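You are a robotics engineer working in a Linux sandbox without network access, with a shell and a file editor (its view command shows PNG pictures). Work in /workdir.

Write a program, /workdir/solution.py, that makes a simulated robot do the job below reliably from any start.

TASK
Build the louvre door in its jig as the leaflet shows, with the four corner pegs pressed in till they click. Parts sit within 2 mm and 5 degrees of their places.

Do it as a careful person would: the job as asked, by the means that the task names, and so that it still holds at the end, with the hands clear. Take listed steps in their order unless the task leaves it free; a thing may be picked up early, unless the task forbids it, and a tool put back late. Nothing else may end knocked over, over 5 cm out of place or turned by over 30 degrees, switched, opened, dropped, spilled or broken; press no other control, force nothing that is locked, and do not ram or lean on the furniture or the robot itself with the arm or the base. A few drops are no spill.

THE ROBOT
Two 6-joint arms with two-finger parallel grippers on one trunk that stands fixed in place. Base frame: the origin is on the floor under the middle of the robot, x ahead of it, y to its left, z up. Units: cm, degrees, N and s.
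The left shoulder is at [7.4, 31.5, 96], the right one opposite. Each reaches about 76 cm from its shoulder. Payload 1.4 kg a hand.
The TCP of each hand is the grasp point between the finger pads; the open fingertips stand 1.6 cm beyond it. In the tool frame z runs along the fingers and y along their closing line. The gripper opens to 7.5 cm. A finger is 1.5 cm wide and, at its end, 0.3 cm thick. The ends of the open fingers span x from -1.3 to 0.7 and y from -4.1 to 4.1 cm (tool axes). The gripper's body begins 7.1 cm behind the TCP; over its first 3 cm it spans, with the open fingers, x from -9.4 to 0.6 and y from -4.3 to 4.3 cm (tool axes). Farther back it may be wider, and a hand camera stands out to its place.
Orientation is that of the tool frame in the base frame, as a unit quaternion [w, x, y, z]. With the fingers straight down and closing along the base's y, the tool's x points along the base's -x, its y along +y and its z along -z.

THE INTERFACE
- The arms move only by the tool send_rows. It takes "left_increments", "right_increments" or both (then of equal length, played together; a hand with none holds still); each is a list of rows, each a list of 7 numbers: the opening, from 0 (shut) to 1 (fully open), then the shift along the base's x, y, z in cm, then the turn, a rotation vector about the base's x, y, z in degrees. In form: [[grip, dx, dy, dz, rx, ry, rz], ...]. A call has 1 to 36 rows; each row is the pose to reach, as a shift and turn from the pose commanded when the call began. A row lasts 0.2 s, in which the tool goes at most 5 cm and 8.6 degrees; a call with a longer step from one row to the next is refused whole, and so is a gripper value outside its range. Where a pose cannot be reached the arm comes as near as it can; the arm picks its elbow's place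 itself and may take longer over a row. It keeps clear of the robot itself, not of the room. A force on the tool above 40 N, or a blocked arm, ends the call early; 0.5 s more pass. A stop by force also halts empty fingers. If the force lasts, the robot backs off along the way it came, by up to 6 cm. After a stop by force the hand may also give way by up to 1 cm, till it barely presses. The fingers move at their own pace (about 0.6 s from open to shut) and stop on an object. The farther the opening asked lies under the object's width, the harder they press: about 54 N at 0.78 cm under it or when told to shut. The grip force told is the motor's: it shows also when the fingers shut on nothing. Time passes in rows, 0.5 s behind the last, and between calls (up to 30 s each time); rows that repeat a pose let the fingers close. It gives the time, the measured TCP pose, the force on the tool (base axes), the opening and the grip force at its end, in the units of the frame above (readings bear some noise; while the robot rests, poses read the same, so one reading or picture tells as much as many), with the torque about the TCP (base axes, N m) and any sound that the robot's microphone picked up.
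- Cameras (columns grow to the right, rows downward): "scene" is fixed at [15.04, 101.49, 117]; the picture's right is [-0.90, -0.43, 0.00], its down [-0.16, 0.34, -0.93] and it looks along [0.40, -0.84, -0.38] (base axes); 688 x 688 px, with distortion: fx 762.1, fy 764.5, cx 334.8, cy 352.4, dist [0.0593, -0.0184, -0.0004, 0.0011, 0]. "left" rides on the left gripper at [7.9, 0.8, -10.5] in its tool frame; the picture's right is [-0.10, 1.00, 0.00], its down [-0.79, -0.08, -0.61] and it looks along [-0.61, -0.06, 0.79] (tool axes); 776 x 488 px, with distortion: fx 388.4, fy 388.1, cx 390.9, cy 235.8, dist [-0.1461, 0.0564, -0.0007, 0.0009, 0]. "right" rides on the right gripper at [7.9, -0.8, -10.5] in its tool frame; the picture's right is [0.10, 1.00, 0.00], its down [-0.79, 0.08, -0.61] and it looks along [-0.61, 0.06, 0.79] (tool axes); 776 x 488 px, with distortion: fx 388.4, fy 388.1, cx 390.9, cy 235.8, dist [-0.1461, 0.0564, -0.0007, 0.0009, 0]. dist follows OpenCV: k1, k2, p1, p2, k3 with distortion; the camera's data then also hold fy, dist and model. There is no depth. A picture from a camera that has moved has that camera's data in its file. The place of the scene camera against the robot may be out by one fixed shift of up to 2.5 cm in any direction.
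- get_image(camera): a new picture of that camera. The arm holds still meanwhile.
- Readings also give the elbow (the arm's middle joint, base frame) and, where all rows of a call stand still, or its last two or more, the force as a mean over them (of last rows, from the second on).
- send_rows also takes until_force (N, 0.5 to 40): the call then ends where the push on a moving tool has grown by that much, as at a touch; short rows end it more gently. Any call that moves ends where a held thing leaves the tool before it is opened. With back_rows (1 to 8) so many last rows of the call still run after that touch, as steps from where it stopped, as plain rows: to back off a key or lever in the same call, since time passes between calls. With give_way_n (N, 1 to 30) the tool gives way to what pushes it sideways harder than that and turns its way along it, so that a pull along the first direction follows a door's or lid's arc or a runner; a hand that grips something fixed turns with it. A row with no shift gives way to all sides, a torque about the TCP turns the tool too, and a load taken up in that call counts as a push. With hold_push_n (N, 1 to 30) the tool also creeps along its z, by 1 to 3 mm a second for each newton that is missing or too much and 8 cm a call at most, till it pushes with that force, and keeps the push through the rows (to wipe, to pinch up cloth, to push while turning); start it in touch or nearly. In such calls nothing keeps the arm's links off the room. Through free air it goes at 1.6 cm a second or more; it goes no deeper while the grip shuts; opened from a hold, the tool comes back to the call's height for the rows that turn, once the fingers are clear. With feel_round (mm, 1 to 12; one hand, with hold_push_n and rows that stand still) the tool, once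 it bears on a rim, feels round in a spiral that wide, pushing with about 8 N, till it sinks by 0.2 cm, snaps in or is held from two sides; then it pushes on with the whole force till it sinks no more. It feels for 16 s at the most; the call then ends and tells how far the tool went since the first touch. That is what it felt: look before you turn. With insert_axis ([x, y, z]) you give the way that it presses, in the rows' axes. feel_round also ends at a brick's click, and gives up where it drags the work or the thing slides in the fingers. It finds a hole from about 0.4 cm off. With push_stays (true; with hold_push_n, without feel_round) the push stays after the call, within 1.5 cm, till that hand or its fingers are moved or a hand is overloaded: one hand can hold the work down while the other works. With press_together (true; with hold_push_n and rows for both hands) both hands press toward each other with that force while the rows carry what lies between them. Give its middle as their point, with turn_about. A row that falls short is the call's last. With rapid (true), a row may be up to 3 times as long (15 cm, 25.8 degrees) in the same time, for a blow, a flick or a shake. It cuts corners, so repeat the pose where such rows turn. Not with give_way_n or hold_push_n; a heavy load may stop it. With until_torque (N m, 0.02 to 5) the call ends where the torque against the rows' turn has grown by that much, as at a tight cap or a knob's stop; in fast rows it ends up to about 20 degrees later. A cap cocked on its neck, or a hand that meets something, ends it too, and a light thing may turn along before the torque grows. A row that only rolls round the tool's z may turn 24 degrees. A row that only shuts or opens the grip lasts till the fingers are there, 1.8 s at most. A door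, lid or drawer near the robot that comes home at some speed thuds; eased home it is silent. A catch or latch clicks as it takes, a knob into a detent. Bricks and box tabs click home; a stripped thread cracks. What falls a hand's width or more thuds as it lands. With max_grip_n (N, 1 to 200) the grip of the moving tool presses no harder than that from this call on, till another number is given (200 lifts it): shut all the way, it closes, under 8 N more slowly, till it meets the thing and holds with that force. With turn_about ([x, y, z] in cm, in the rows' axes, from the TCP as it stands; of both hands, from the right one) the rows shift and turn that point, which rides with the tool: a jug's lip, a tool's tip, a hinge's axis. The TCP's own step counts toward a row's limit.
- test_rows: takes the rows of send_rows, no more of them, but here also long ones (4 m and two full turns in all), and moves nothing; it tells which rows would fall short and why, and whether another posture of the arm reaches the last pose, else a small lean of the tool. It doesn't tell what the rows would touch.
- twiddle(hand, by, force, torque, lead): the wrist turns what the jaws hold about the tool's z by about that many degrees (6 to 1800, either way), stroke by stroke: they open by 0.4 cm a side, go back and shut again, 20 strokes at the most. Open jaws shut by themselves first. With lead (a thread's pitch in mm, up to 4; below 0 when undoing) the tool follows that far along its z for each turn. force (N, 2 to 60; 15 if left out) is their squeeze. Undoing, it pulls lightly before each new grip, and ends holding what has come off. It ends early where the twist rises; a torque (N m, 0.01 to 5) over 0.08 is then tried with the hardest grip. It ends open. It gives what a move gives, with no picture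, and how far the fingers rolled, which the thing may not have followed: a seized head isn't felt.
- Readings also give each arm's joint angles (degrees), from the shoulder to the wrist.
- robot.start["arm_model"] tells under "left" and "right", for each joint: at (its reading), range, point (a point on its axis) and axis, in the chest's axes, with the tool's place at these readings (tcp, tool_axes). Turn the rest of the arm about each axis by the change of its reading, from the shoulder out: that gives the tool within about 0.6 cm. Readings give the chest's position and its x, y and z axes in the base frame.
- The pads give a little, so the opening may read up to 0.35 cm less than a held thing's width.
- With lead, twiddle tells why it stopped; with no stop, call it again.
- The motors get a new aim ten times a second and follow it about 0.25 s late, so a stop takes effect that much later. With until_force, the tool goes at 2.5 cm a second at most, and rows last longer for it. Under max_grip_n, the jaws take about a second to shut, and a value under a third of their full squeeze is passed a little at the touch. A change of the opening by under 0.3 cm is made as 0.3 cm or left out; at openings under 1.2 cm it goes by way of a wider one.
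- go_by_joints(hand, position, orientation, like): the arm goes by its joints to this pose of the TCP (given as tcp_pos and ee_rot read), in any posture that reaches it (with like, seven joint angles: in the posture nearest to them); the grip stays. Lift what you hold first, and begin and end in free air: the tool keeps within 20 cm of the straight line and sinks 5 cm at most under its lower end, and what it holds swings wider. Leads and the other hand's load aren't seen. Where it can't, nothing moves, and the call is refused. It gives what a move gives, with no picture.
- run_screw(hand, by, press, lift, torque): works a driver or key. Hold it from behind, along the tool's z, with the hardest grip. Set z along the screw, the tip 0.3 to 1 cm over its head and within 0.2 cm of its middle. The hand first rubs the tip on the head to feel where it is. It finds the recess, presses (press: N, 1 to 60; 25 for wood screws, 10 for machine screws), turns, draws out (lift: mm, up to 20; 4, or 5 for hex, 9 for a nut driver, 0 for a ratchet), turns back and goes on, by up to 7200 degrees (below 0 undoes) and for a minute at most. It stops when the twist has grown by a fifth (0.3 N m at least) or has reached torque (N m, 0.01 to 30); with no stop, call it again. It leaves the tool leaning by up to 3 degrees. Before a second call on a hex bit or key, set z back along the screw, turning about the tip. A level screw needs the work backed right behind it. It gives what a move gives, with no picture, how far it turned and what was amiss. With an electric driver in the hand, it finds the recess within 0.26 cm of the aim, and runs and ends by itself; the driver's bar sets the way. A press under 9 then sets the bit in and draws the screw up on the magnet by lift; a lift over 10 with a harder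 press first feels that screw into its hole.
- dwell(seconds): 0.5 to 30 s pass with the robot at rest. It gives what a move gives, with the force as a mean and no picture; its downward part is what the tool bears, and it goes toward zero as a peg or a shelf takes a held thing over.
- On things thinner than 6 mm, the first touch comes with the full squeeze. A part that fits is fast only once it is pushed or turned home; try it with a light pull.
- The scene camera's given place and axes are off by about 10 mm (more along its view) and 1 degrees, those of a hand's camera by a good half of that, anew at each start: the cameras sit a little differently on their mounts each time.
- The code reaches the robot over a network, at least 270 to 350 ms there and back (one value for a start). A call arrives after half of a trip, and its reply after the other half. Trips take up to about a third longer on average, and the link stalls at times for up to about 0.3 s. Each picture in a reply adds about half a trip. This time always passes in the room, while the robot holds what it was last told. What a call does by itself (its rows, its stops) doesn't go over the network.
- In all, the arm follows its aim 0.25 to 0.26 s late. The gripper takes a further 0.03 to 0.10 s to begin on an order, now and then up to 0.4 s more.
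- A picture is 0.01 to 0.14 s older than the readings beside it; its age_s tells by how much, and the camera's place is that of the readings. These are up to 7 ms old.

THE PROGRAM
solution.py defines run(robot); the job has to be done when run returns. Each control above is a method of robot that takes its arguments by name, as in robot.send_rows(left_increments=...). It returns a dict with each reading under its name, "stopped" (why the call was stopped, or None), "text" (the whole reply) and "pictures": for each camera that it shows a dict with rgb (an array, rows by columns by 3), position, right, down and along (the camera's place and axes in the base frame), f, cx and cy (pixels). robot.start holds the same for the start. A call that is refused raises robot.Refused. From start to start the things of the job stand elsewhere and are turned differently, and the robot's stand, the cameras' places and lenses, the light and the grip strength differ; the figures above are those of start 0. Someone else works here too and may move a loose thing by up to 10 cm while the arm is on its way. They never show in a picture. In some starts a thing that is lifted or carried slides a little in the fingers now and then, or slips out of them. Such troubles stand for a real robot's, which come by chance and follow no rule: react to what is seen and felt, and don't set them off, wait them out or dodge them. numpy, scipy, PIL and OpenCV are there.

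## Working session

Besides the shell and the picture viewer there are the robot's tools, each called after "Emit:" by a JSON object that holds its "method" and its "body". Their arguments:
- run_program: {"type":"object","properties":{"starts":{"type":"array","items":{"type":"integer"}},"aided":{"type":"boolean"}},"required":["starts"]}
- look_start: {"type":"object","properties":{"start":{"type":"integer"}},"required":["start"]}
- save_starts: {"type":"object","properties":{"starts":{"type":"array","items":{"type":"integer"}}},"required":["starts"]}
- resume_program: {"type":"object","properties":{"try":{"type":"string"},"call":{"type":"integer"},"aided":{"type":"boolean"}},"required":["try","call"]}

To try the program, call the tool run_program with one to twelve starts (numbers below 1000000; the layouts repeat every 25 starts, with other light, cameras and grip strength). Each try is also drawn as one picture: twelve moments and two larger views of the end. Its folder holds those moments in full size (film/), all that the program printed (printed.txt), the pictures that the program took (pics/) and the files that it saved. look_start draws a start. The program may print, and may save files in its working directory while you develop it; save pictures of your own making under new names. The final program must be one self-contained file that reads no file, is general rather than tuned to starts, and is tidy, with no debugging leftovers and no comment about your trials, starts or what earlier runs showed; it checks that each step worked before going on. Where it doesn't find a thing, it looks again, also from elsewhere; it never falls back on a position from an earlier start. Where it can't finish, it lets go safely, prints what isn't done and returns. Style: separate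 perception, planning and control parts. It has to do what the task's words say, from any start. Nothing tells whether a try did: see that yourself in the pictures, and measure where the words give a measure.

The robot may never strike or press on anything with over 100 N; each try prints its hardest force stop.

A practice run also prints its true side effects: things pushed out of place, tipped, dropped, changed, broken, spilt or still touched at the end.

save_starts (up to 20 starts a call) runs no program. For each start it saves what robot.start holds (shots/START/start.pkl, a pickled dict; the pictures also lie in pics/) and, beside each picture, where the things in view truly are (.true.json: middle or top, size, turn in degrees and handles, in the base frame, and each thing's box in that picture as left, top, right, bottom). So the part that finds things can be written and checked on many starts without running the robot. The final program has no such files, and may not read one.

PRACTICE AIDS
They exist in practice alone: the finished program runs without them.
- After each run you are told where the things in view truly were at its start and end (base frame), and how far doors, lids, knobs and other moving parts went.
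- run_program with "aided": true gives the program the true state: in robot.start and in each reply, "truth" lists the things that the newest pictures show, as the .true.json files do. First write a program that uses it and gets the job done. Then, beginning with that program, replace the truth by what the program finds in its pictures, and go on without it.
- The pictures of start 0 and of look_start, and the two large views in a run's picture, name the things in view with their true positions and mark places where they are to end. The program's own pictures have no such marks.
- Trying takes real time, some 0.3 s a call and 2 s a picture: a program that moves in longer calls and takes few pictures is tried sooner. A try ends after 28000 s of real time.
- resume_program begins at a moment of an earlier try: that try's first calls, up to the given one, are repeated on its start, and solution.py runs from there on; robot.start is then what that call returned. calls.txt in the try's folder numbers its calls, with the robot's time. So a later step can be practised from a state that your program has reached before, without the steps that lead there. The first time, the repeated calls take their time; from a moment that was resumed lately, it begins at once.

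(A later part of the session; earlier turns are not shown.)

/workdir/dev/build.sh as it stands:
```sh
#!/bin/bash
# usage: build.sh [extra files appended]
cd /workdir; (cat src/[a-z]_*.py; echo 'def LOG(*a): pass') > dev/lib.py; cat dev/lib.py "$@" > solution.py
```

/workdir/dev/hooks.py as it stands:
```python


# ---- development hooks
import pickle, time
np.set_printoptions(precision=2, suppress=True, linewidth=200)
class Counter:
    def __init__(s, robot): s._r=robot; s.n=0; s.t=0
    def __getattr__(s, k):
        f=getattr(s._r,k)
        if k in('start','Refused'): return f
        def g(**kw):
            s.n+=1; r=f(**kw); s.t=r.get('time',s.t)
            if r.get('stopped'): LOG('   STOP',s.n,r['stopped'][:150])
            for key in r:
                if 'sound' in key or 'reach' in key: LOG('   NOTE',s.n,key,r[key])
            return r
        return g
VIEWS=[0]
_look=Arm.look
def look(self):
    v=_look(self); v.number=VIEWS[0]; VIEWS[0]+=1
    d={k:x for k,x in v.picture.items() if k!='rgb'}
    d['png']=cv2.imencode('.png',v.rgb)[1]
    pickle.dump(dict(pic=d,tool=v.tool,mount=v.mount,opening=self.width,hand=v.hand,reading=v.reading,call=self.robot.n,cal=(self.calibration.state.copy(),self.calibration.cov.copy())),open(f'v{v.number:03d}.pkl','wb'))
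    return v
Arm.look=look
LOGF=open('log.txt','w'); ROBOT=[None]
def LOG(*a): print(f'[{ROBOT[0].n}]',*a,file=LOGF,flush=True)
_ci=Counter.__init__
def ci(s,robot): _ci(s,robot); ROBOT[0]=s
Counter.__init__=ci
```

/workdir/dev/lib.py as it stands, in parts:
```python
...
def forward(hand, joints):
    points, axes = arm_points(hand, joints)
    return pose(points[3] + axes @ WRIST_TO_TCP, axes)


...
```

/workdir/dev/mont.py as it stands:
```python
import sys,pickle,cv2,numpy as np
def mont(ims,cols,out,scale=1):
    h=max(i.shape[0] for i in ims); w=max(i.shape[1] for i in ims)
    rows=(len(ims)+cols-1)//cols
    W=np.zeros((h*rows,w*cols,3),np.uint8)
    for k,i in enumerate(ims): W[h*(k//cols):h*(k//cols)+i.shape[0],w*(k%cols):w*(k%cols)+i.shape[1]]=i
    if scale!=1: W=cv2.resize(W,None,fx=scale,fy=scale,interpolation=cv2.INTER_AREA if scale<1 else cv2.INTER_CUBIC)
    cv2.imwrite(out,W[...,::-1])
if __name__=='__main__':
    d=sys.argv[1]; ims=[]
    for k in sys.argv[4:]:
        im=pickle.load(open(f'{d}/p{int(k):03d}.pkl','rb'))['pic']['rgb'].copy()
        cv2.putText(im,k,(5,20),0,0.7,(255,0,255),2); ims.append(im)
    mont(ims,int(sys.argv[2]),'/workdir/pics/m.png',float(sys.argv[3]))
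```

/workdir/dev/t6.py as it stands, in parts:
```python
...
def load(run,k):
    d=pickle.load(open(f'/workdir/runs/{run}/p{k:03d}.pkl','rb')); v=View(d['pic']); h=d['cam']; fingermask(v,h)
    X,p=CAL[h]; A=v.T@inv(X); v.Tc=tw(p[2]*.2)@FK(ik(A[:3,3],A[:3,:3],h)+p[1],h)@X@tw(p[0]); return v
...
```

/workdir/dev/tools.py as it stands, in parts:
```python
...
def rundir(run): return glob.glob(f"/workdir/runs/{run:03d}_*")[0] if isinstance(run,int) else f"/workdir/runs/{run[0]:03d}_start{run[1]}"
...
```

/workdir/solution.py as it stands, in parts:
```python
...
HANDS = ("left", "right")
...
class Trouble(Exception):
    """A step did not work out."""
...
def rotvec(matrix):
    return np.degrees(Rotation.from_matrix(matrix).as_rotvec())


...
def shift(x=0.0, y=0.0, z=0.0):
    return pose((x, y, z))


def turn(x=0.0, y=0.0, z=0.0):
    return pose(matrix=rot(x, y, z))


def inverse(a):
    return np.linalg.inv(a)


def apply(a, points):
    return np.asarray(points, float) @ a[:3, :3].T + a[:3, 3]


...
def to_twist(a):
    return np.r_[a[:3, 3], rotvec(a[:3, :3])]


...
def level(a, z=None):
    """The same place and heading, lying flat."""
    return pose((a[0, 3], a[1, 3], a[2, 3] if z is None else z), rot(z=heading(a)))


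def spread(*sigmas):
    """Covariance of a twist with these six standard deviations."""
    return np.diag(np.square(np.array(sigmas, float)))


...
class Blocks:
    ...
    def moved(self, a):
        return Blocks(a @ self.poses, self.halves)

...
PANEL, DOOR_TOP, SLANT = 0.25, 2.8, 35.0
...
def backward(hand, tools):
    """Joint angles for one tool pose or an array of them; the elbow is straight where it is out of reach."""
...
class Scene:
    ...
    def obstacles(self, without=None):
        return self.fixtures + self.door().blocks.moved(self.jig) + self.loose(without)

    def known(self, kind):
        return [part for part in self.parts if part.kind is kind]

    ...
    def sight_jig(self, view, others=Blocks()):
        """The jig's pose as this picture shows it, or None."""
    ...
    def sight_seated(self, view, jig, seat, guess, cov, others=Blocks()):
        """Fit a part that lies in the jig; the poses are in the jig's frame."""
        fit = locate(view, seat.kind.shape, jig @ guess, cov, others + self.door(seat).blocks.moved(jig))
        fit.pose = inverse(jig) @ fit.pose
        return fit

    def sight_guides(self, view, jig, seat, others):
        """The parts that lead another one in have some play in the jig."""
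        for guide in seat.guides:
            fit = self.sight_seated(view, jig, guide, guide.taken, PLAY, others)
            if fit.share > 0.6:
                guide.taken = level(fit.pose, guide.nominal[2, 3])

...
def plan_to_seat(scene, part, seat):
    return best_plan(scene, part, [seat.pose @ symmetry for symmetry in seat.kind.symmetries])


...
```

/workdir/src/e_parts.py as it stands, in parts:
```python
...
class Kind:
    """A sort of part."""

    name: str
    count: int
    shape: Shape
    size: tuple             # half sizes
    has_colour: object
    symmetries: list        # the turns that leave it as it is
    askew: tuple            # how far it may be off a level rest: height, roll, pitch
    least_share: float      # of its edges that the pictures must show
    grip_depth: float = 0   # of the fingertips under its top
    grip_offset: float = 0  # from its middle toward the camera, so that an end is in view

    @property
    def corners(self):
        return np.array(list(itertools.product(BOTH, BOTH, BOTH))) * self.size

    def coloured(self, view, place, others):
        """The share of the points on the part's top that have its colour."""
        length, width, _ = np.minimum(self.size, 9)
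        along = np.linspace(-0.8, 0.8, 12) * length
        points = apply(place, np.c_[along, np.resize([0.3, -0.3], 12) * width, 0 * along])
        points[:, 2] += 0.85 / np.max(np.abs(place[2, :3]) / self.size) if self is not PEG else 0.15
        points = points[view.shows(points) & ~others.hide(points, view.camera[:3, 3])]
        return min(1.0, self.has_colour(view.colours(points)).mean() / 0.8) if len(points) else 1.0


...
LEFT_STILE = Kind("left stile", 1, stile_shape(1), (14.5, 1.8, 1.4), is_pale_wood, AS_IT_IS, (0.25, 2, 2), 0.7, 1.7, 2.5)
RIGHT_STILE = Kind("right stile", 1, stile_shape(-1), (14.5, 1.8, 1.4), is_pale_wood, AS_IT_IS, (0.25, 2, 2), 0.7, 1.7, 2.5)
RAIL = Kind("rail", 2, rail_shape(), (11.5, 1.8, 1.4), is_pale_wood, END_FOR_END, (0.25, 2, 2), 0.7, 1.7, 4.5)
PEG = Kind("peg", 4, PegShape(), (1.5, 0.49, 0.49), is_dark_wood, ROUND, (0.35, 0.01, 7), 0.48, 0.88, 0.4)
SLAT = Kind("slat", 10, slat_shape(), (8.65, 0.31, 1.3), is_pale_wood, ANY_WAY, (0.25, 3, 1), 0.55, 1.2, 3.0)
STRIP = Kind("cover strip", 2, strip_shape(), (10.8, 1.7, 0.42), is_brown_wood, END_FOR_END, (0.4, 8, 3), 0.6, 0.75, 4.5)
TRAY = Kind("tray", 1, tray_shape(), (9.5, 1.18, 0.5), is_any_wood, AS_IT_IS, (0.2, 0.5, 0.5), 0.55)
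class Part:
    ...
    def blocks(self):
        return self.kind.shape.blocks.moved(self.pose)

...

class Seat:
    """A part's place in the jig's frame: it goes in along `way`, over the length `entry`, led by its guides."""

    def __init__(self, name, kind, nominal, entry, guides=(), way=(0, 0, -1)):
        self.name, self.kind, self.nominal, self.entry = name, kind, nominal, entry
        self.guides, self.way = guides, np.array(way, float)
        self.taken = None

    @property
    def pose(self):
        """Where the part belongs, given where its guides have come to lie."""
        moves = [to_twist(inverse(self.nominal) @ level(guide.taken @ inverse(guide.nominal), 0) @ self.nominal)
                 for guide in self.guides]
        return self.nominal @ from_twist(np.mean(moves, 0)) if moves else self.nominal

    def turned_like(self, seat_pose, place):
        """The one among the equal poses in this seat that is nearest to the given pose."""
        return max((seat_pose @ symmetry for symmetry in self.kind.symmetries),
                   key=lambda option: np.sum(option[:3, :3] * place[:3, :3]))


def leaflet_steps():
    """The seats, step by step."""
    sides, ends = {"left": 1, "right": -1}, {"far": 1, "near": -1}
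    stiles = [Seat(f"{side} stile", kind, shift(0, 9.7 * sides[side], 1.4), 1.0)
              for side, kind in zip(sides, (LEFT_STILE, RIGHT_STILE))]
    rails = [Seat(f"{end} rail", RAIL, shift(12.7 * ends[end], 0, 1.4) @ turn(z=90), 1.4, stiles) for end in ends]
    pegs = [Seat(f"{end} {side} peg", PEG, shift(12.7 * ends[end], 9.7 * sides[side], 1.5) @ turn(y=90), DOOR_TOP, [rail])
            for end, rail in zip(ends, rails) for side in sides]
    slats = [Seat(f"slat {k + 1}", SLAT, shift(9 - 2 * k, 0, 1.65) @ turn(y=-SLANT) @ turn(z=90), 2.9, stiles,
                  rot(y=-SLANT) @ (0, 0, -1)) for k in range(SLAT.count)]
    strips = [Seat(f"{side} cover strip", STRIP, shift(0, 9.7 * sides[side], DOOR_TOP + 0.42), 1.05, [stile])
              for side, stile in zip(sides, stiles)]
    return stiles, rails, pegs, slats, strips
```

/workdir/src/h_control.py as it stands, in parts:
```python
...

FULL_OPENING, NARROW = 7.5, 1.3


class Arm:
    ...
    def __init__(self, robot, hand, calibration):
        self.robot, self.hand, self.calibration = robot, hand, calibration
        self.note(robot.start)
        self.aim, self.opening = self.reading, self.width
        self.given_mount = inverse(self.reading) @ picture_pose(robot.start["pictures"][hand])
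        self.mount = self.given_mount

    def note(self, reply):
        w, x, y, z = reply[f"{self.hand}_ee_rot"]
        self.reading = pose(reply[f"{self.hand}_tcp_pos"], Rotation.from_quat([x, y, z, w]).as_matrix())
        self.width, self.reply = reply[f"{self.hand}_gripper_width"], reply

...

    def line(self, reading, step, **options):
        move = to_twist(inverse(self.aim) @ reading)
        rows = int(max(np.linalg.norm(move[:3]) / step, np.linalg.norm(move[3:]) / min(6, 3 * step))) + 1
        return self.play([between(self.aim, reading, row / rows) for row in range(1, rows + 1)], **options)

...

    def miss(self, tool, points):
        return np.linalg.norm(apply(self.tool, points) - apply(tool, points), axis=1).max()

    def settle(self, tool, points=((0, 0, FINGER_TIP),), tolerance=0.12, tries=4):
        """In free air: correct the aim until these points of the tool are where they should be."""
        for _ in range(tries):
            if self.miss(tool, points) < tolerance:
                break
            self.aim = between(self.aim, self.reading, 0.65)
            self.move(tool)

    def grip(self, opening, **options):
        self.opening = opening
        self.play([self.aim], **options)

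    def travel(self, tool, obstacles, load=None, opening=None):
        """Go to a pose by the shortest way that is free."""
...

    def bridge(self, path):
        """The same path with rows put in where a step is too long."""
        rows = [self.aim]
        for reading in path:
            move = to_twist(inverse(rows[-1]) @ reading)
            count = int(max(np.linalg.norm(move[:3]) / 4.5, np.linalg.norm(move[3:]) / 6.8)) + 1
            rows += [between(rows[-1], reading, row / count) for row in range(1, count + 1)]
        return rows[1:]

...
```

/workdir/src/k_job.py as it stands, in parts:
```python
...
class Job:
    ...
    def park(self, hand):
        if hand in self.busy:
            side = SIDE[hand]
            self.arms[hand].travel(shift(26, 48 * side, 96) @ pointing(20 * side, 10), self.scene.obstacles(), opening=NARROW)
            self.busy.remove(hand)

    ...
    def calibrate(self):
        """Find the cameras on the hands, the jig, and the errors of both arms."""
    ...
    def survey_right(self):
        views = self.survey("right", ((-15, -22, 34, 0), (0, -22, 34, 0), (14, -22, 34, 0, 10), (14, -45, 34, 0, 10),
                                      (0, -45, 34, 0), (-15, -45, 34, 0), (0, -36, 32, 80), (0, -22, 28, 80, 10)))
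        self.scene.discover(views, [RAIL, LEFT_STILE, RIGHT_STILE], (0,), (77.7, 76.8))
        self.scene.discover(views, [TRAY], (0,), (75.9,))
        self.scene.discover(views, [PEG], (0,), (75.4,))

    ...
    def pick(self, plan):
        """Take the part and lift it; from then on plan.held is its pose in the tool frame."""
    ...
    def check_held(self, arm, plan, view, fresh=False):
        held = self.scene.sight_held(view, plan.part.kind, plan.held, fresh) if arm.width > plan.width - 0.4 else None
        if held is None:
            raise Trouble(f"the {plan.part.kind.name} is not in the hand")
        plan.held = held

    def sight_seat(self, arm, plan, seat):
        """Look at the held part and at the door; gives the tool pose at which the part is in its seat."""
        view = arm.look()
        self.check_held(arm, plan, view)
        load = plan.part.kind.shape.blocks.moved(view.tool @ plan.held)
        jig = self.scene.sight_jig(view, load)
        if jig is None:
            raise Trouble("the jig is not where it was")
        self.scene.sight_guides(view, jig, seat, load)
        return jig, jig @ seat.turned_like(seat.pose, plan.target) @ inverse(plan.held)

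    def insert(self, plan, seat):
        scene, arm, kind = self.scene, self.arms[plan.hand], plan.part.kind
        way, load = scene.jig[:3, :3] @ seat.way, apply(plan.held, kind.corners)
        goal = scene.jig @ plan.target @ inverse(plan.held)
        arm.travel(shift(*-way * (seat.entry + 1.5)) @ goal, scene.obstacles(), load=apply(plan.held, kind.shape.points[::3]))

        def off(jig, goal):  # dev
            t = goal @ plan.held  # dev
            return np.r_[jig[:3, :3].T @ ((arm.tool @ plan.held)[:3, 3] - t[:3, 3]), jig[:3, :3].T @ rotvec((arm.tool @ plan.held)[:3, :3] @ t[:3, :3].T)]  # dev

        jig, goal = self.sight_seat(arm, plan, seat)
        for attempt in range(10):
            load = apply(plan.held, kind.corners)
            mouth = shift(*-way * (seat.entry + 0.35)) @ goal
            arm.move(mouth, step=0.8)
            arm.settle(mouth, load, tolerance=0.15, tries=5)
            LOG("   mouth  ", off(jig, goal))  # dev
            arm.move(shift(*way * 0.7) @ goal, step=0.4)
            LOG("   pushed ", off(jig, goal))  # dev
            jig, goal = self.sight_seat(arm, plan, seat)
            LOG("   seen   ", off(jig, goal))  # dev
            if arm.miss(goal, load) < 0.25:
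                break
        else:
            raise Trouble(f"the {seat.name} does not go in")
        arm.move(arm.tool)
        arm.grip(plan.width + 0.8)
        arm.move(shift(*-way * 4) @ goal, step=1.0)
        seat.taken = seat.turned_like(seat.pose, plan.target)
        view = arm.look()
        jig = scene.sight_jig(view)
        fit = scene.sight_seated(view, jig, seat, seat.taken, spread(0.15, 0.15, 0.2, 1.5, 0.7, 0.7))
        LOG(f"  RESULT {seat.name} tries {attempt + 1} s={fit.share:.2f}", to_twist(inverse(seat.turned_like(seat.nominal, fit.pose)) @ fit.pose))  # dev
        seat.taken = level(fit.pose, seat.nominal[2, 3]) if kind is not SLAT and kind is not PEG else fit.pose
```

View /tmp/a.png

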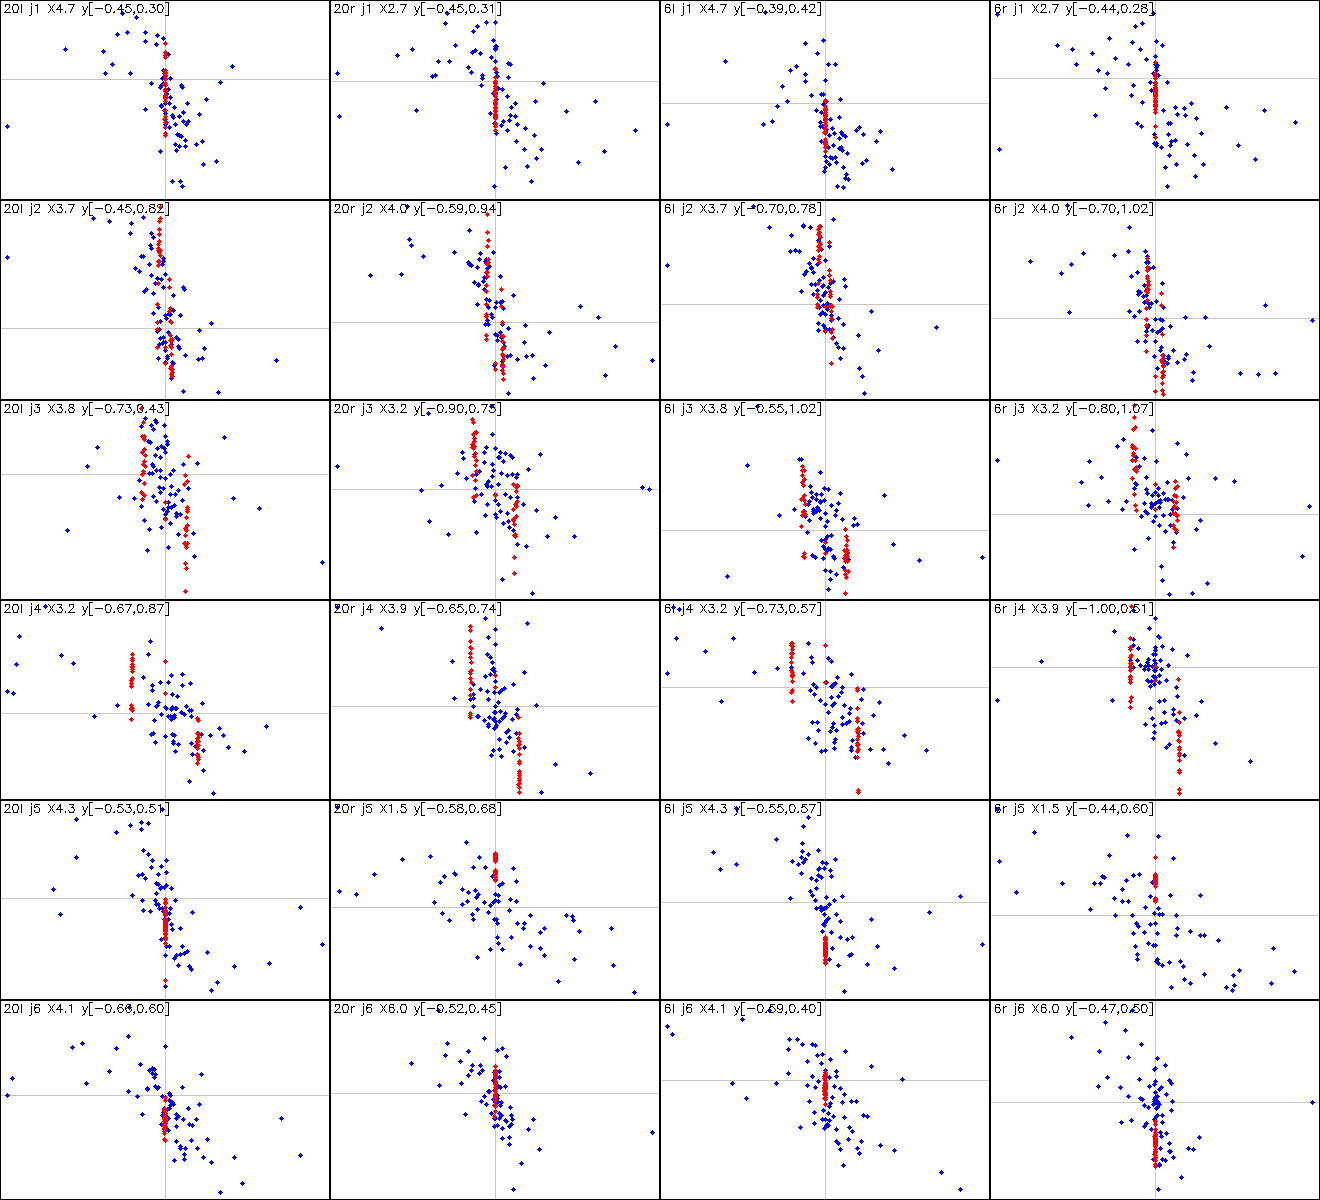

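```bash
cd /workdir/dev && cat > t25.py <<'E'
from tools import *
for s,h in [(20,'left')]:
    R=pickle.load(open(rundir((11,s))+'/d.pkl','rb'))[h]; q=np.array([r[0] for r in R]); m=np.array([r[2] for r in R]); jr=np.array([r[1] for r in R])
    print(q[70],jr[70])
    for k in list(range(20,30))+list(range(70,114)):
        print(k,f'{R[k][3]:.1f}','dq',q[k]-q[k-1],'dm',m[k]-m[k-1],'e',m[k]-q[k],'xyz',(forward(h,m[k])-forward(h,q[k]))[:3,3])
E
python3 t25.py
```

```text
[11.98 25.01 86.78 56.49 90.81 13.14] [12.  25.8  0.  86.5 57.2 91.  13.5]
20 34.4 dq [-0.05 -0.17  0.13 -0.32  0.04  0.28] dm [ 0.05 -0.    0.25 -0.34  0.13 -0.08] e [ 0.15 -0.02 -0.11  0.07  0.13 -0.19] xyz [ 0.02 -0.05  0.06]
21 35.5 dq [ 0.52 -0.26  0.05  0.21 -0.35  0.39] dm [ 0.24 -0.15  0.36 -0.16 -0.33  0.26] e [-0.12  0.1   0.19 -0.29  0.16 -0.32] xyz [ 0.04  0.15 -0.15]
22 36.9 dq [ 0.64  1.03  0.26  0.25 -2.3   0.12] dm [ 0.67  0.97 -0.16  0.67 -2.06  0.41] e [-0.09  0.03 -0.23  0.13  0.41 -0.03] xyz [0.09 0.17 0.06]
23 38.0 dq [ 0.6  -0.26  0.25  0.14  0.71  0.1 ] dm [ 0.53 -0.07  0.36 -0.15  0.23  0.05] e [-0.17  0.22 -0.11 -0.16 -0.07 -0.08] xyz [ 0.12  0.08 -0.1 ]
24 39.5 dq [0.12 0.45 2.19 0.12 0.6  0.09] dm [0.1  0.06 2.11 0.23 0.39 0.03] e [-0.18 -0.17 -0.2  -0.05 -0.28 -0.15] xyz [0.16 0.02 0.18]
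25 43.2 dq [0. 0. 0. 0. 0. 0.] dm [ 0.01  0.08 -0.06  0.09 -0.02  0.01] e [-0.17 -0.09 -0.26  0.04 -0.3  -0.14] xyz [0.14 0.01 0.16]
26 44.2 dq [-1.06 -0.77  0.06  1.12  0.52  0.29] dm [-0.72 -0.08  0.1   0.9   0.53  0.29] e [ 0.18  0.6  -0.22 -0.17 -0.29 -0.14] xyz [ 0.08 -0.2  -0.28]
27 45.8 dq [ 0.45  1.19  1.38 -0.18 -0.08 -0.05] dm [ 0.25  0.19  1.82 -0.23  0.16 -0.01] e [-0.02 -0.4   0.22 -0.23 -0.05 -0.11] xyz [0.04 0.   0.14]
28 46.8 dq [-2.81  0.77  0.01  0.34  0.45 -1.97] dm [-2.68  1.16 -0.44  0.78  0.26 -1.78] e [ 0.11 -0.01 -0.23  0.21 -0.25  0.07] xyz [ 0.02 -0.15  0.11]
29 48.3 dq [ 1.05 -0.53 -0.37 -0.17  0.63  0.95] dm [ 0.71 -0.06 -0.13 -0.33  0.53  0.49] e [-0.23  0.46  0.    0.05 -0.35 -0.39] xyz [-0.08  0.08 -0.26]
70 102.9 dq [ 1.56 -1.58  0.08 -2.8   0.03 -0.91] dm [ 1.61 -1.    0.31 -2.44 -0.28 -0.58] e [-0.01  0.7  -0.19  0.59  0.07  0.37] xyz [-0.2   0.04 -0.37]
71 104.0 dq [-0.09  0.19  0.14  0.51  0.68  0.69] dm [-0.18 -0.3   0.34 -0.11  0.25  0.14] e [-0.1   0.21  0.   -0.02 -0.37 -0.19] xyz [-0.01 -0.02 -0.13]
72 105.4 dq [-0.    0.1   0.54 -0.64  0.    0.  ] dm [-0.01 -0.01  0.46 -0.58 -0.09 -0.01] e [-0.11  0.1  -0.08  0.04 -0.46 -0.2 ] xyz [ 0.01 -0.04 -0.02]
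73 106.5 dq [ 0.    0.11  0.53 -0.64  0.    0.  ] dm [ 0.03  0.12  0.21 -0.45  0.03  0.03] e [-0.08  0.11 -0.4   0.23 -0.42 -0.17] xyz [ 0.08 -0.07  0.11]
74 107.9 dq [ 0.    0.12  0.52 -0.64  0.    0.  ] dm [ 0.22 -0.07  0.63 -0.61  0.28  0.07] e [ 0.13 -0.08 -0.29  0.26 -0.15 -0.09] xyz [ 0.02 -0.13  0.18]
75 108.9 dq [ 0.    0.12  0.51 -0.64  0.    0.  ] dm [-0.18 -0.05  0.76 -0.83  0.   -0.07] e [-0.05 -0.25 -0.04  0.06 -0.15 -0.16] xyz [ 0.02 -0.    0.18]
76 110.4 dq [ 0.    0.13  0.5  -0.63  0.    0.  ] dm [-0.04  0.27  0.29 -0.32  0.05 -0.04] e [-0.08 -0.11 -0.25  0.38 -0.09 -0.2 ] xyz [-0.01  0.05  0.18]
77 114.2 dq [0. 0. 0. 0. 0. 0.] dm [ 0.06 -0.01 -0.01  0.02  0.01  0.06] e [-0.02 -0.12 -0.27  0.4  -0.08 -0.14] xyz [-0.02  0.01  0.19]
78 115.3 dq [ 0.    0.14  0.49 -0.63  0.    0.  ] dm [-0.04  0.02  0.33 -0.71 -0.04 -0.04] e [-0.06 -0.24 -0.43  0.32 -0.12 -0.18] xyz [ 0.11 -0.    0.34]
79 116.8 dq [ 0.    0.14  0.48 -0.63  0.   -0.  ] dm [-0.02  0.22  0.4  -0.51 -0.03 -0.02] e [-0.08 -0.16 -0.52  0.45 -0.15 -0.2 ] xyz [0.1  0.01 0.33]
80 117.8 dq [ 0.    0.15  0.48 -0.63  0.    0.  ] dm [ 0.02  0.36  0.31 -0.67  0.    0.02] e [-0.06  0.04 -0.68  0.41 -0.15 -0.18] xyz [ 0.18 -0.02  0.27]
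81 119.4 dq [ 0.    0.16  0.47 -0.63  0.   -0.  ] dm [-0.05  0.05  0.75 -0.68 -0.03 -0.05] e [-0.12 -0.07 -0.4   0.35 -0.18 -0.23] xyz [0.08 0.03 0.22]
82 120.4 dq [ 0.    0.17  0.46 -0.62  0.    0.  ] dm [-0.09 -0.04  0.46 -0.64  0.04  0.02] e [-0.2  -0.27 -0.4   0.33 -0.14 -0.2 ] xyz [0.13 0.09 0.35]
83 122.0 dq [ 0.   -0.17 -0.46  0.62  0.   -0.  ] dm [ 0.16 -0.01 -0.01  0.05  0.13  0.04] e [-0.04 -0.12  0.05 -0.24 -0.01 -0.17] xyz [0.1  0.02 0.06]
84 123.1 dq [ 0.   -0.16 -0.47  0.63  0.    0.  ] dm [-0.02 -0.04 -0.31  0.55 -0.17 -0.  ] e [-0.06 -0.    0.2  -0.32 -0.17 -0.17] xyz [ 0.03 -0.   -0.08]
85 124.5 dq [ 0.   -0.15 -0.48  0.63  0.   -0.  ] dm [ 0.    0.14 -0.54  0.62 -0.06 -0.11] e [-0.06  0.29  0.14 -0.33 -0.23 -0.28] xyz [ 0.03 -0.01 -0.24]
86 125.7 dq [ 0.   -0.14 -0.48  0.63  0.    0.  ] dm [ 0.14 -0.01 -0.56  0.7   0.11  0.13] e [ 0.08  0.43  0.07 -0.26 -0.12 -0.14] xyz [ 0.01 -0.08 -0.3 ]
87 127.1 dq [ 0.   -0.14 -0.49  0.63  0.   -0.  ] dm [-0.07 -0.07 -0.55  0.62 -0.01 -0.07] e [ 0.01  0.5   0.01 -0.27 -0.13 -0.21] xyz [ 0.05 -0.04 -0.32]
88 128.2 dq [ 0.   -0.13 -0.5   0.63  0.    0.  ] dm [-0.08  0.05 -0.51  0.59 -0.03  0.04] e [-0.07  0.68  0.01 -0.32 -0.16 -0.17] xyz [ 0.07 -0.   -0.43]
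89 129.6 dq [ 0.   -0.12 -0.51  0.64  0.   -0.  ] dm [-0.01 -0.17 -0.63  0.8  -0.   -0.01] e [-0.08  0.63 -0.11 -0.16 -0.17 -0.19] xyz [ 0.07  0.01 -0.35]
90 130.6 dq [ 0.   -0.12 -0.52  0.64  0.    0.  ] dm [ 0.07 -0.19 -0.41  0.61  0.01  0.07] e [-0.01  0.56 -0.   -0.19 -0.15 -0.12] xyz [ 0.03 -0.03 -0.35]
91 132.2 dq [ 0.   -0.11 -0.53  0.64  0.   -0.  ] dm [ 0.04 -0.17 -0.31  0.62  0.09  0.03] e [ 0.02  0.5   0.22 -0.22 -0.06 -0.09] xyz [-0.06 -0.01 -0.41]
92 133.2 dq [ 0.   -0.1  -0.54  0.64  0.    0.  ] dm [ 0.08 -0.13 -0.38  0.52  0.01  0.08] e [ 0.1   0.46  0.38 -0.34 -0.05 -0.01] xyz [-0.09 -0.06 -0.46]
93 134.7 dq [ 0.    0.1   0.54 -0.64  0.    0.  ] dm [-0.16 -0.05  0.26 -0.35 -0.12 -0.15] e [-0.06  0.31  0.1  -0.05 -0.16 -0.17] xyz [-0.05  0.02 -0.24]
94 135.8 dq [ 0.    0.11  0.53 -0.64  0.    0.  ] dm [ 0.02  0.06  0.21 -0.38  0.03  0.02] e [-0.04  0.26 -0.22  0.21 -0.13 -0.15] xyz [-0.   -0.   -0.07]
95 137.2 dq [ 0.    0.12  0.52 -0.64  0.   -0.  ] dm [ 0.05 -0.02  0.53 -0.64  0.02 -0.07] e [ 0.01  0.13 -0.21  0.21 -0.11 -0.22] xyz [-0.   -0.02  0.01]
96 138.3 dq [ 0.    0.12  0.51 -0.64  0.    0.  ] dm [ 0.01  0.04  0.52 -0.81 -0.06  0.01] e [ 0.02  0.04 -0.19  0.03 -0.17 -0.2 ] xyz [ 0.07 -0.06  0.06]
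97 139.9 dq [ 0.    0.13  0.5  -0.63  0.   -0.  ] dm [-0.23  0.05  0.37 -0.31 -0.05  0.01] e [-0.21 -0.04 -0.32  0.36 -0.22 -0.2 ] xyz [0.04 0.09 0.17]
98 141.0 dq [ 0.    0.14  0.49 -0.63  0.    0.  ] dm [ 0.21  0.1   0.27 -0.56  0.19  0.08] e [ 0.   -0.08 -0.55  0.43 -0.02 -0.12] xyz [ 0.11 -0.02  0.29]
99 142.4 dq [ 0.    0.14  0.48 -0.63  0.   -0.  ] dm [ 0.02  0.11  0.68 -0.79  0.    0.02] e [ 0.03 -0.12 -0.35  0.27 -0.02 -0.1 ] xyz [ 0.08 -0.03  0.23]
100 143.5 dq [ 0.    0.15  0.48 -0.63  0.    0.  ] dm [ 0.06 -0.02  0.52 -0.53 -0.11 -0.04] e [ 0.09 -0.29 -0.31  0.37 -0.13 -0.14] xyz [ 0.02 -0.09  0.32]
101 144.9 dq [ 0.    0.16  0.47 -0.63  0.    0.  ] dm [-0.07  0.19  0.78 -0.96 -0.01 -0.07] e [ 0.02 -0.26 -0.    0.03 -0.14 -0.21] xyz [ 0.01 -0.04  0.17]
102 145.9 dq [ 0.    0.17  0.46 -0.62  0.    0.  ] dm [ 0.01  0.12  0.41 -0.64  0.03  0.01] e [ 0.03 -0.3  -0.06  0.02 -0.12 -0.2 ] xyz [ 0.05 -0.05  0.22]
103 149.7 dq [0. 0. 0. 0. 0. 0.] dm [-0.01  0.09 -0.1   0.13 -0.03 -0.  ] e [ 0.03 -0.22 -0.16  0.15 -0.14 -0.2 ] xyz [ 0.04 -0.05  0.21]
104 151.3 dq [ 0.   -0.17 -0.46  0.62  0.   -0.  ] dm [-0.19  0.09 -0.19  0.32 -0.06  0.05] e [-0.16  0.04  0.11 -0.16 -0.21 -0.15] xyz [ 0.02  0.06 -0.07]
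105 152.3 dq [ 0.   -0.16 -0.47  0.63  0.    0.  ] dm [ 0.02 -0.05 -0.35  0.4   0.    0.02] e [-0.14  0.16  0.22 -0.39 -0.2  -0.13] xyz [ 0.04  0.04 -0.19]
106 153.7 dq [ 0.   -0.15 -0.48  0.63  0.    0.  ] dm [-0.06  0.09 -0.82  0.97  0.05 -0.07] e [-0.2   0.4  -0.12 -0.04 -0.15 -0.19] xyz [ 0.06  0.1  -0.2 ]
107 154.8 dq [ 0.   -0.14 -0.48  0.63  0.   -0.  ] dm [ 0.13 -0.03 -0.42  0.45  0.01  0.02] e [-0.07  0.51 -0.05 -0.22 -0.14 -0.18] xyz [ 0.07  0.01 -0.3 ]
108 156.2 dq [ 0.   -0.14 -0.49  0.63  0.    0.  ] dm [ 0.16 -0.12 -0.39  0.66  0.11  0.15] e [ 0.09  0.53  0.06 -0.2  -0.03 -0.03] xyz [-0.01 -0.06 -0.36]
109 157.3 dq [ 0.   -0.13 -0.5   0.63  0.    0.  ] dm [-0.13 -0.23 -0.26  0.6  -0.05 -0.12] e [-0.04  0.43  0.3  -0.23 -0.07 -0.15] xyz [-0.09  0.04 -0.4 ]
110 158.7 dq [-0.   -0.12 -0.51  0.64  0.   -0.  ] dm [ 0.02  0.04 -0.69  0.51 -0.09 -0.09] e [-0.02  0.6   0.13 -0.36 -0.17 -0.24] xyz [ 0.03 -0.02 -0.43]
111 159.7 dq [ 0.   -0.12 -0.52  0.64  0.    0.  ] dm [-0.16 -0.23 -0.52  0.75 -0.02 -0.04] e [-0.18  0.48  0.13 -0.25 -0.19 -0.29] xyz [ 0.02  0.09 -0.36]
112 161.2 dq [-0.   -0.11 -0.53  0.64  0.   -0.  ] dm [ 0.03  0.11 -0.81  0.84  0.1   0.14] e [-0.15  0.7  -0.15 -0.06 -0.08 -0.15] xyz [ 0.06  0.08 -0.38]
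113 162.3 dq [ 0.   -0.1  -0.54  0.64  0.    0.  ] dm [ 0.15 -0.04 -0.5   0.54  0.02  0.03] e [-0.    0.77 -0.1  -0.16 -0.07 -0.11] xyz [ 0.06 -0.02 -0.44]
```

```bash
cd /workdir/dev && cat > t25.py <<'E'
from tools import *
from scipy.optimize import least_squares
for s,h in [(20,'left'),(20,'right'),(6,'left'),(6,'right')]:
    R=pickle.load(open(rundir((11,s))+'/d.pkl','rb'))[h]; q=np.array([r[0] for r in R]); m=np.array([r[2] for r in R]); jr=np.array([r[1] for r in R])[:,[0,1,3,4,5,6]]
    print(s,h,'jr-m mean',(jr-m).mean(0),'sd',(jr-m).std(0))
    if s==20 and h=='left':
        for k in range(72,96): print(k,jr[k]-q[k])
    out=[]
    for j in range(6):
        def play(p):
            x=q[0,j];o=[]
            for c in q[:,j]:
                x=np.clip(x,c-p[0],c+p[0]); o.append(x+p[1])
            return np.array(o)-jr[:,j]
        f=least_squares(play,[.3,0]); out.append((*f.x,f.fun.std(),(jr-q)[:,j].std()))
    print(np.array(out).T)
E
python3 t25.py; grep -v door ../runs/010_start20/log.txt | sed -n '/== /,$p' | head -30
```

```text
20 left jr-m mean [ 0.   -0.02 -0.04  0.06  0.02  0.01] sd [0.04 0.06 0.07 0.07 0.06 0.05]
72 [-0.09  0.09 -0.06  0.05 -0.39 -0.13]
73 [-0.09 -0.02 -0.29  0.19 -0.39 -0.13]
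74 [ 0.11 -0.13 -0.31  0.23 -0.19 -0.13]
75 [-0.09 -0.26 -0.12  0.16 -0.09 -0.13]
76 [-0.09 -0.09 -0.23  0.4  -0.09 -0.23]
77 [-0.09 -0.19 -0.23  0.4  -0.09 -0.13]
78 [-0.09 -0.23 -0.52  0.43 -0.09 -0.13]
79 [-0.09 -0.17 -0.6   0.46 -0.09 -0.13]
80 [-0.09 -0.02 -0.68  0.39 -0.09 -0.13]
81 [-0.09 -0.18 -0.35  0.31 -0.09 -0.13]
82 [-0.19 -0.25 -0.51  0.44 -0.09 -0.23]
83 [-0.09 -0.08 -0.05 -0.09 -0.09 -0.13]
84 [-0.09  0.08  0.12 -0.21 -0.09 -0.13]
85 [ 0.01  0.23  0.2  -0.34 -0.09 -0.13]
86 [ 0.11  0.37  0.08 -0.17 -0.09 -0.13]
87 [ 0.01  0.51 -0.03 -0.2  -0.09 -0.13]
88 [-0.09  0.64 -0.02 -0.24 -0.09 -0.13]
89 [-0.09  0.57 -0.01 -0.17 -0.09 -0.13]
90 [ 0.01  0.58  0.01 -0.11 -0.09 -0.13]
91 [ 0.01  0.49  0.14 -0.15 -0.09 -0.13]
92 [ 0.11  0.5   0.28 -0.19 -0.09 -0.13]
93 [-0.09  0.39 -0.06  0.15 -0.09 -0.13]
94 [ 0.01  0.28 -0.29  0.29 -0.09 -0.13]
95 [ 0.01  0.17 -0.31  0.43 -0.09 -0.13]
[[ 0.11  0.33  0.13  0.19  0.16  0.16]
 [-0.04  0.16 -0.13  0.11 -0.   -0.02]
 [ 0.1   0.11  0.17  0.18  0.11  0.12]
 [ 0.13  0.29  0.22  0.25  0.18  0.18]]
20 right jr-m mean [-0.01 -0.03 -0.03  0.05  0.   -0.01] sd [0.03 0.07 0.1  0.1  0.06 0.05]
[[ 0.13  0.34  0.15  0.19  0.21  0.07]
 [-0.02  0.1  -0.    0.05  0.03  0.02]
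 [ 0.09  0.14  0.24  0.23  0.11  0.12]
 [ 0.14  0.33  0.28  0.29  0.2   0.13]]
6 left jr-m mean [-0.01 -0.02 -0.05  0.07 -0.02 -0.01] sd [0.04 0.05 0.07 0.07 0.05 0.05]
[[ 0.12  0.31  0.15  0.2   0.22  0.08]
 [-0.06  0.12 -0.01  0.02 -0.03 -0.04]
 [ 0.1   0.16  0.2   0.16  0.11  0.14]
 [ 0.13  0.28  0.25  0.23  0.22  0.15]]
6 right jr-m mean [-0.02 -0.03 -0.02  0.04 -0.01 -0.01] sd [0.03 0.05 0.08 0.09 0.06 0.06]
[[ 0.09  0.33  0.15  0.22  0.19  0.13]
 [-0.06 -0.03  0.16 -0.13 -0.03 -0.03]
 [ 0.1   0.2   0.28  0.23  0.1   0.13]
 [ 0.13  0.35  0.32  0.3   0.18  0.17]]
[48] == left stile left 0.6 5.0
[51]     part v22 n=90 s=0.96 [-0.01  0.02  0.23 -0.17 -0.3  -0.16]
[54]     at grip [-0.06 -0.02 -0.09  0.14 -0.02 -0.08]
[55]     width 3.57
[57]     held v23 n=64 s=0.93 [ 0.07  0.    0.17 -0.13 -0.22 -0.08] 
[59]     held v24 n=66 s=0.97 [-0.   -0.01  0.01 -0.01 -0.   -0.02] 
[65]    mouth   [ 0.03  0.01  1.3  -0.03  0.05 -0.04]
[66]    pushed  [ 0.67 -0.18  0.47 -0.51 -1.43 -0.29]
[67]     held v25 n=64 s=0.94 [-0.   -0.    0.03 -0.01 -0.46 -0.02] 
[67]    seen    [ 0.76 -0.11  0.59 -0.51 -2.04 -0.2 ]
[68]    mouth   [ 0.    0.1   1.28  0.   -0.   -0.04]
[69]    pushed  [ 0.62 -0.1   0.56 -0.4  -1.49  0.06]
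[70]     held v26 n=61 s=0.92 [ 0.    0.    0.02 -0.01 -0.46  0.01] 
[70]    seen    [ 0.59 -0.07  0.6  -0.37 -1.95  0.13]
[75]    mouth   [ 0.03 -0.03  1.42 -0.03  0.08 -0.32]
[76]    pushed  [ 0.77 -0.16  0.64 -0.67 -1.52 -0.01]
[77]     held v27 n=61 s=0.92 [ 0.   -0.    0.02 -0.01 -0.33  0.01] 
[77]    seen    [ 0.68 -0.21  0.63 -0.56 -1.81 -0.16]
[78]    mouth   [-0.01  0.02  1.32  0.09  0.22 -0.26]
[79]    pushed  [ 0.64 -0.22  0.6  -0.42 -1.5  -0.16]
[80]     held v28 n=60 s=0.92 [ 0.    0.    0.01 -0.02 -0.26  0.02] 
[80]    seen    [ 0.67 -0.2   0.64 -0.42 -1.76 -0.11]
[86]    mouth   [-0.01 -0.11  1.49 -0.29 -0.08 -0.04]
[87]    pushed  [ 0.11 -0.11  0.51 -0.4  -0.31 -0.04]
[88]     held v29 n=56 s=0.93 [ 0.    0.    0.06 -0.02 -1.01  0.03] 
[88]    seen    [ 0.08 -0.17  0.6  -0.34 -1.41 -0.  ]
[90]    mouth   [-0.02 -0.08  1.29  0.07  0.21 -0.04]
[91]    pushed  [ 0.48 -0.26  0.63 -0.55 -1.29 -0.06]
[92]     held v30 n=55 s=0.93 [ 0.01  0.    0.01 -0.01 -0.45  0.04] 
[92]    seen    [ 0.34 -0.29  0.65 -0.47 -1.73  0.06]
```

```bash
cd /workdir && python3 - <<'E'
import re
def sub(path,a,b,n=1):
    s=open(path).read(); assert a in s,(path,a); open(path,'w').write(s.replace(a,b,n))
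sub('src/h_control.py','''FULL_OPENING, NARROW = 7.5, 1.3
''','''FULL_OPENING, NARROW = 7.5, 1.3
JOINT_LAG = np.array([0.1, 0.33, 0.15, 0.2, 0.2, 0.1])
''')
sub('src/h_control.py','''        self.aim, self.opening = self.reading, self.width
''','''        self.aim, self.lead, self.opening = self.reading, np.zeros(6), self.width
''')
s=open('src/h_control.py').read()
a=s.index('    def play('); b=s.index('    def line(')
s=s[:a]+'''    def rows(self, readings):
        """Rows for as many of these poses as one call takes; each joint is led by what friction holds it back."""
        def led(reading):
            joints = backward(self.hand, reading)
            return forward(self.hand, joints + self.lead) @ inverse(forward(self.hand, joints)) @ reading

        start, rows = led(self.aim), []
        for reading in readings[:36]:
            if np.linalg.norm(rotvec(reading[:3, :3] @ start[:3, :3].T)) > 125:
                break
            change = backward(self.hand, reading) - backward(self.hand, self.aim)
            self.aim, self.lead = reading, np.clip(self.lead + 2 * change, -JOINT_LAG, JOINT_LAG)
            at = led(reading)
            rows.append(np.r_[self.opening / FULL_OPENING, at[:3, 3] - start[:3, 3], rotvec(at[:3, :3] @ start[:3, :3].T)])
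        return np.round(rows, 4).tolist()

    def play(self, readings, **options):
        """Send these poses as rows; tells whether they all ran."""
        while readings:
            rows = self.rows(readings)
            reply = self.robot.send_rows(**{f"{self.hand}_increments": rows}, **options)
            self.note(reply)
            if reply["stopped"] or any("out of reach" in key for key in reply):
                self.aim, self.lead = self.reading, np.zeros(6)
                return False
            readings = readings[len(rows):]
        return True

    def trace(self, tools, step=2.0, **options):
        """Go through these poses in straight lines."""
        return self.play(self.bridge(map(self.as_read, tools), step), **options)

    def move(self, tool, step=2.0, **options):
        return self.trace([tool], step, **options)

'''+s[s.index('    def miss('):]
s=s.replace('''    def bridge(self, path):''','''    def bridge(self, path, step=4.3):''').replace("np.linalg.norm(move[:3]) / 4.5, np.linalg.norm(move[3:]) / 6.8)","np.linalg.norm(move[:3]) / step, np.linalg.norm(move[3:]) / min(6.8, 3 * step))")
open('src/h_control.py','w').write(s)

s=open('src/e_parts.py').read()
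a=s.index('class Seat:'); b=s.index('    @property\n    def pose(self):')
s=s[:a]+'''# How a part is led into its seat: one end goes in first and finds its stop, then the other end follows.
# Each station gives the shift along and across the part, the heights of the first and the second end, and the roll.
LEAD_IN = {
    "stile": [(-0.45, -0.4, 1.6, 3.2, 0), (-0.45, -0.4, 0.35, 1.9, 0), (0.55, -0.4, 0.35, 1.9, 0),
              (0.55, -0.4, 0.45, 0.45, 0), (0.3, 0.6, 0.4, 0.4, 0), (0.1, 0.5, -0.4, -0.4, 0)],
    "rail": [(-0.35, -0.55, 2.2, 3.2, 8), (-0.35, -0.55, 1.05, 2.15, 8), (0.6, -0.55, 1.05, 2.15, 8),
             (0.6, -0.55, 1.0, 1.0, 8), (0.4, 0.4, 1.1, 1.1, 0), (0.2, 0.4, -0.4, -0.4, 0)],
    "slat": [(-0.3, 0, 3.4, 4.6, 0), (-0.3, 0, 2.1, 3.3, 0), (0.45, 0, 2.1, 3.3, 0),
             (0.45, 0, 1.7, 1.7, 0), (0, 0, 1.0, 1.0, 0), (0, 0, -0.4, -0.4, 0)],
    "strip": [(0, 0, 1.5, 1.5, 0), (0, 0, 1.1, 1.1, 0), (0, 0, -0.2, -0.2, 0)],
}


class Seat:
    """A part's place in the jig's frame, with the parts that guide it there and the side on which it has a stop."""

    def __init__(self, name, kind, nominal, lead_in=(), guides=(), stop_side=1):
        self.name, self.kind, self.nominal = name, kind, nominal
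        self.lead_in, self.guides, self.stop_side = lead_in, guides, stop_side
        self.taken = None

    def stations(self, end=1):
        """The moves, in the jig's frame, from the seat to each station on the way in."""
        foot, length = self.pose @ shift(z=-self.kind.size[2]), 7.9 if self.kind is RAIL else self.kind.size[0]
        return [foot @ shift(end * along, self.stop_side * across, (first + second) / 2)
                @ turn(y=end * np.degrees((second - first) / (2 * length))) @ turn(x=-self.stop_side * roll) @ inverse(foot)
                for along, across, first, second, roll in self.lead_in]

'''+s[b:]
a=s.index('    stiles = [Seat(')
s=s[:a]+'''    stiles = [Seat(f"{side} stile", kind, shift(0, 9.7 * sides[side], 1.4), LEAD_IN["stile"], (), sides[side])
              for side, kind in zip(sides, (LEFT_STILE, RIGHT_STILE))]
    rails = [Seat(f"{end} rail", RAIL, shift(12.7 * ends[end], 0, 1.4) @ turn(z=90), LEAD_IN["rail"], stiles, ends[end])
             for end in ends]
    pegs = [Seat(f"{end} {side} peg", PEG, shift(12.7 * ends[end], 9.7 * sides[side], 1.5) @ turn(y=90), guides=[rail])
            for end, rail in zip(ends, rails) for side in sides]
    slats = [Seat(f"slat {k + 1}", SLAT, shift(9 - 2 * k, 0, 1.65) @ turn(y=-SLANT) @ turn(z=90), LEAD_IN["slat"], stiles)
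             for k in range(SLAT.count)]
    strips = [Seat(f"{side} cover strip", STRIP, shift(0, 9.7 * sides[side], DOOR_TOP + 0.42), LEAD_IN["strip"], [stile])
              for side, stile in zip(sides, stiles)]
    return stiles, rails, pegs, slats, strips
'''
open('src/e_parts.py','w').write(s)

s=open('src/k_job.py').read()
a=s.index('    def sight_seat(')
s=s[:a]+'''    def sight_seat(self, arm, plan, seat):
        """Look at the held part and at the door; gives the jig's pose as seen from here."""
        view = arm.look()
        self.check_held(arm, plan, view)
        load = plan.part.kind.shape.blocks.moved(view.tool @ plan.held)
        jig = self.scene.sight_jig(view, load)
        if jig is None:
            raise Trouble("the jig is not where it was")
        self.scene.sight_guides(view, jig, seat, load)
        return jig

    def insert(self, plan, seat):
        scene, arm, kind = self.scene, self.arms[plan.hand], plan.part.kind

        def tools(jig):
            return [jig @ station @ seat.turned_like(seat.pose, plan.target) @ inverse(plan.held) for station in seat.stations()]

        def off():  # dev
            t, p = jig @ seat.turned_like(seat.pose, plan.target), arm.tool @ plan.held  # dev
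            s = (jig @ seat.pose)[:3, :3]  # dev
            return np.r_[s.T @ (p[:3, 3] - t[:3, 3]), s.T @ rotvec(p[:3, :3] @ t[:3, :3].T)]  # dev

        arm.travel(shift(z=1.0) @ tools(scene.jig)[0], scene.obstacles(), load=apply(plan.held, kind.shape.points[::3]))
        jig = self.sight_seat(arm, plan, seat)
        for attempt in range(6):
            load, (above, dipped, *onward) = apply(plan.held, kind.corners), tools(jig)
            arm.move(above, step=0.8)
            arm.settle(above, load, tolerance=0.18)
            LOG("   above  ", off())  # dev
            for tool in [dipped] + onward:
                arm.move(tool, step=0.4)
                LOG("   station", off())  # dev
            jig = self.sight_seat(arm, plan, seat)
            LOG("   seen   ", off())  # dev
            home = seat.turned_like(seat.pose, plan.target)
            if np.abs(apply(inverse(jig) @ arm.tool @ plan.held, kind.corners) - apply(home, kind.corners)).max() < 0.25:
                break
            arm.move(shift(*(jig @ seat.pose)[:3, 2] * (seat.lead_in[0][3] + 0.3)) @ arm.tool, step=0.8)
        else:
            raise Trouble(f"the {seat.name} does not go in")
        tool = arm.tool
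        arm.move(tool)
        arm.grip(plan.width + (0.5 if kind is SLAT else 1.4))
        arm.move(shift(*(jig @ seat.pose)[:3, 2] * 4) @ tool, step=1.0)
        seat.taken = home
        view = arm.look()
        jig = scene.sight_jig(view)
        fit = scene.sight_seated(view, jig, seat, seat.taken, spread(0.15, 0.15, 0.2, 1.5, 0.7, 0.7))
        LOG(f"  RESULT {seat.name} tries {attempt + 1} s={fit.share:.2f}", to_twist(inverse(seat.turned_like(seat.nominal, fit.pose)) @ fit.pose))  # dev
        seat.taken = level(fit.pose, seat.nominal[2, 3]) if kind is not SLAT and kind is not PEG else fit.pose
'''
open('src/k_job.py','w').write(s)
E
cat >> dev/hooks.py <<'E'
KINDS={k.name:k for k in (LEFT_STILE,RIGHT_STILE,RAIL,PEG,SLAT,STRIP,TRAY)}
class _P(pickle.Pickler):
    def persistent_id(s,o):
        if isinstance(o,Kind): return ('kind',o.name)
        if isinstance(o,Counter): return ('robot',)
        if isinstance(o,type) and o.__name__ in globals() and globals()[o.__name__] is o and o.__module__==Job.__module__: return ('cls',o.__name__)
        if isinstance(o,dict) and 'pictures' in o and 'text' in o: return ('reply',)
        if isinstance(o,list) and any(o is v for v in LEAD_IN.values()): return ('lead',[k for k,v in LEAD_IN.items() if v is o][0])
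    def reducer_override(s,o):
        if type(o).__module__==Job.__module__ and not isinstance(o,type) and hasattr(o,'__dict__') and not callable(o): return (object.__new__,(type(o),),o.__dict__)
        return NotImplemented
def checkpoint(job):
    _P(open(f'ck{ROBOT[0].n}.pkl','wb')).dump(job); LOG('CHECKPOINT')
def restore(robot,path):
    class U(pickle.Unpickler):
        def persistent_load(s,i): return {'kind':lambda:KINDS[i[1]],'robot':lambda:robot,'cls':lambda:globals()[i[1]],'reply':lambda:None,'lead':lambda:LEAD_IN[i[1]]}[i[0]]()
    job=U(open(path,'rb')).load(); robot.n=int(path.split('ck')[-1][:-4]); return job
E
cat > dev/x3.py <<'E'
def run(robot):
    robot=Counter(robot); job=Job(robot); job.calibrate(); job.survey_right(); sc=job.scene
    for seat in sc.steps[0]+sc.steps[1]:
        checkpoint(job)
        plan=min(filter(None,(plan_to_seat(sc,p,seat) for p in sc.known(seat.kind))),key=lambda p:p.cost)
        LOG('==',seat.name,plan.hand,round(plan.cost,1),round(plan.opening,1))
        job.pick(plan); job.insert(plan,seat)
    for h in HANDS: job.park(h)
    checkpoint(job)
E
sed -i 's/        step=1.0//' src/k_job.py; dev/build.sh dev/hooks.py dev/x3.py; python3 -c "import ast;ast.parse(open('solution.py').read())"
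```

```text
(no output)
```

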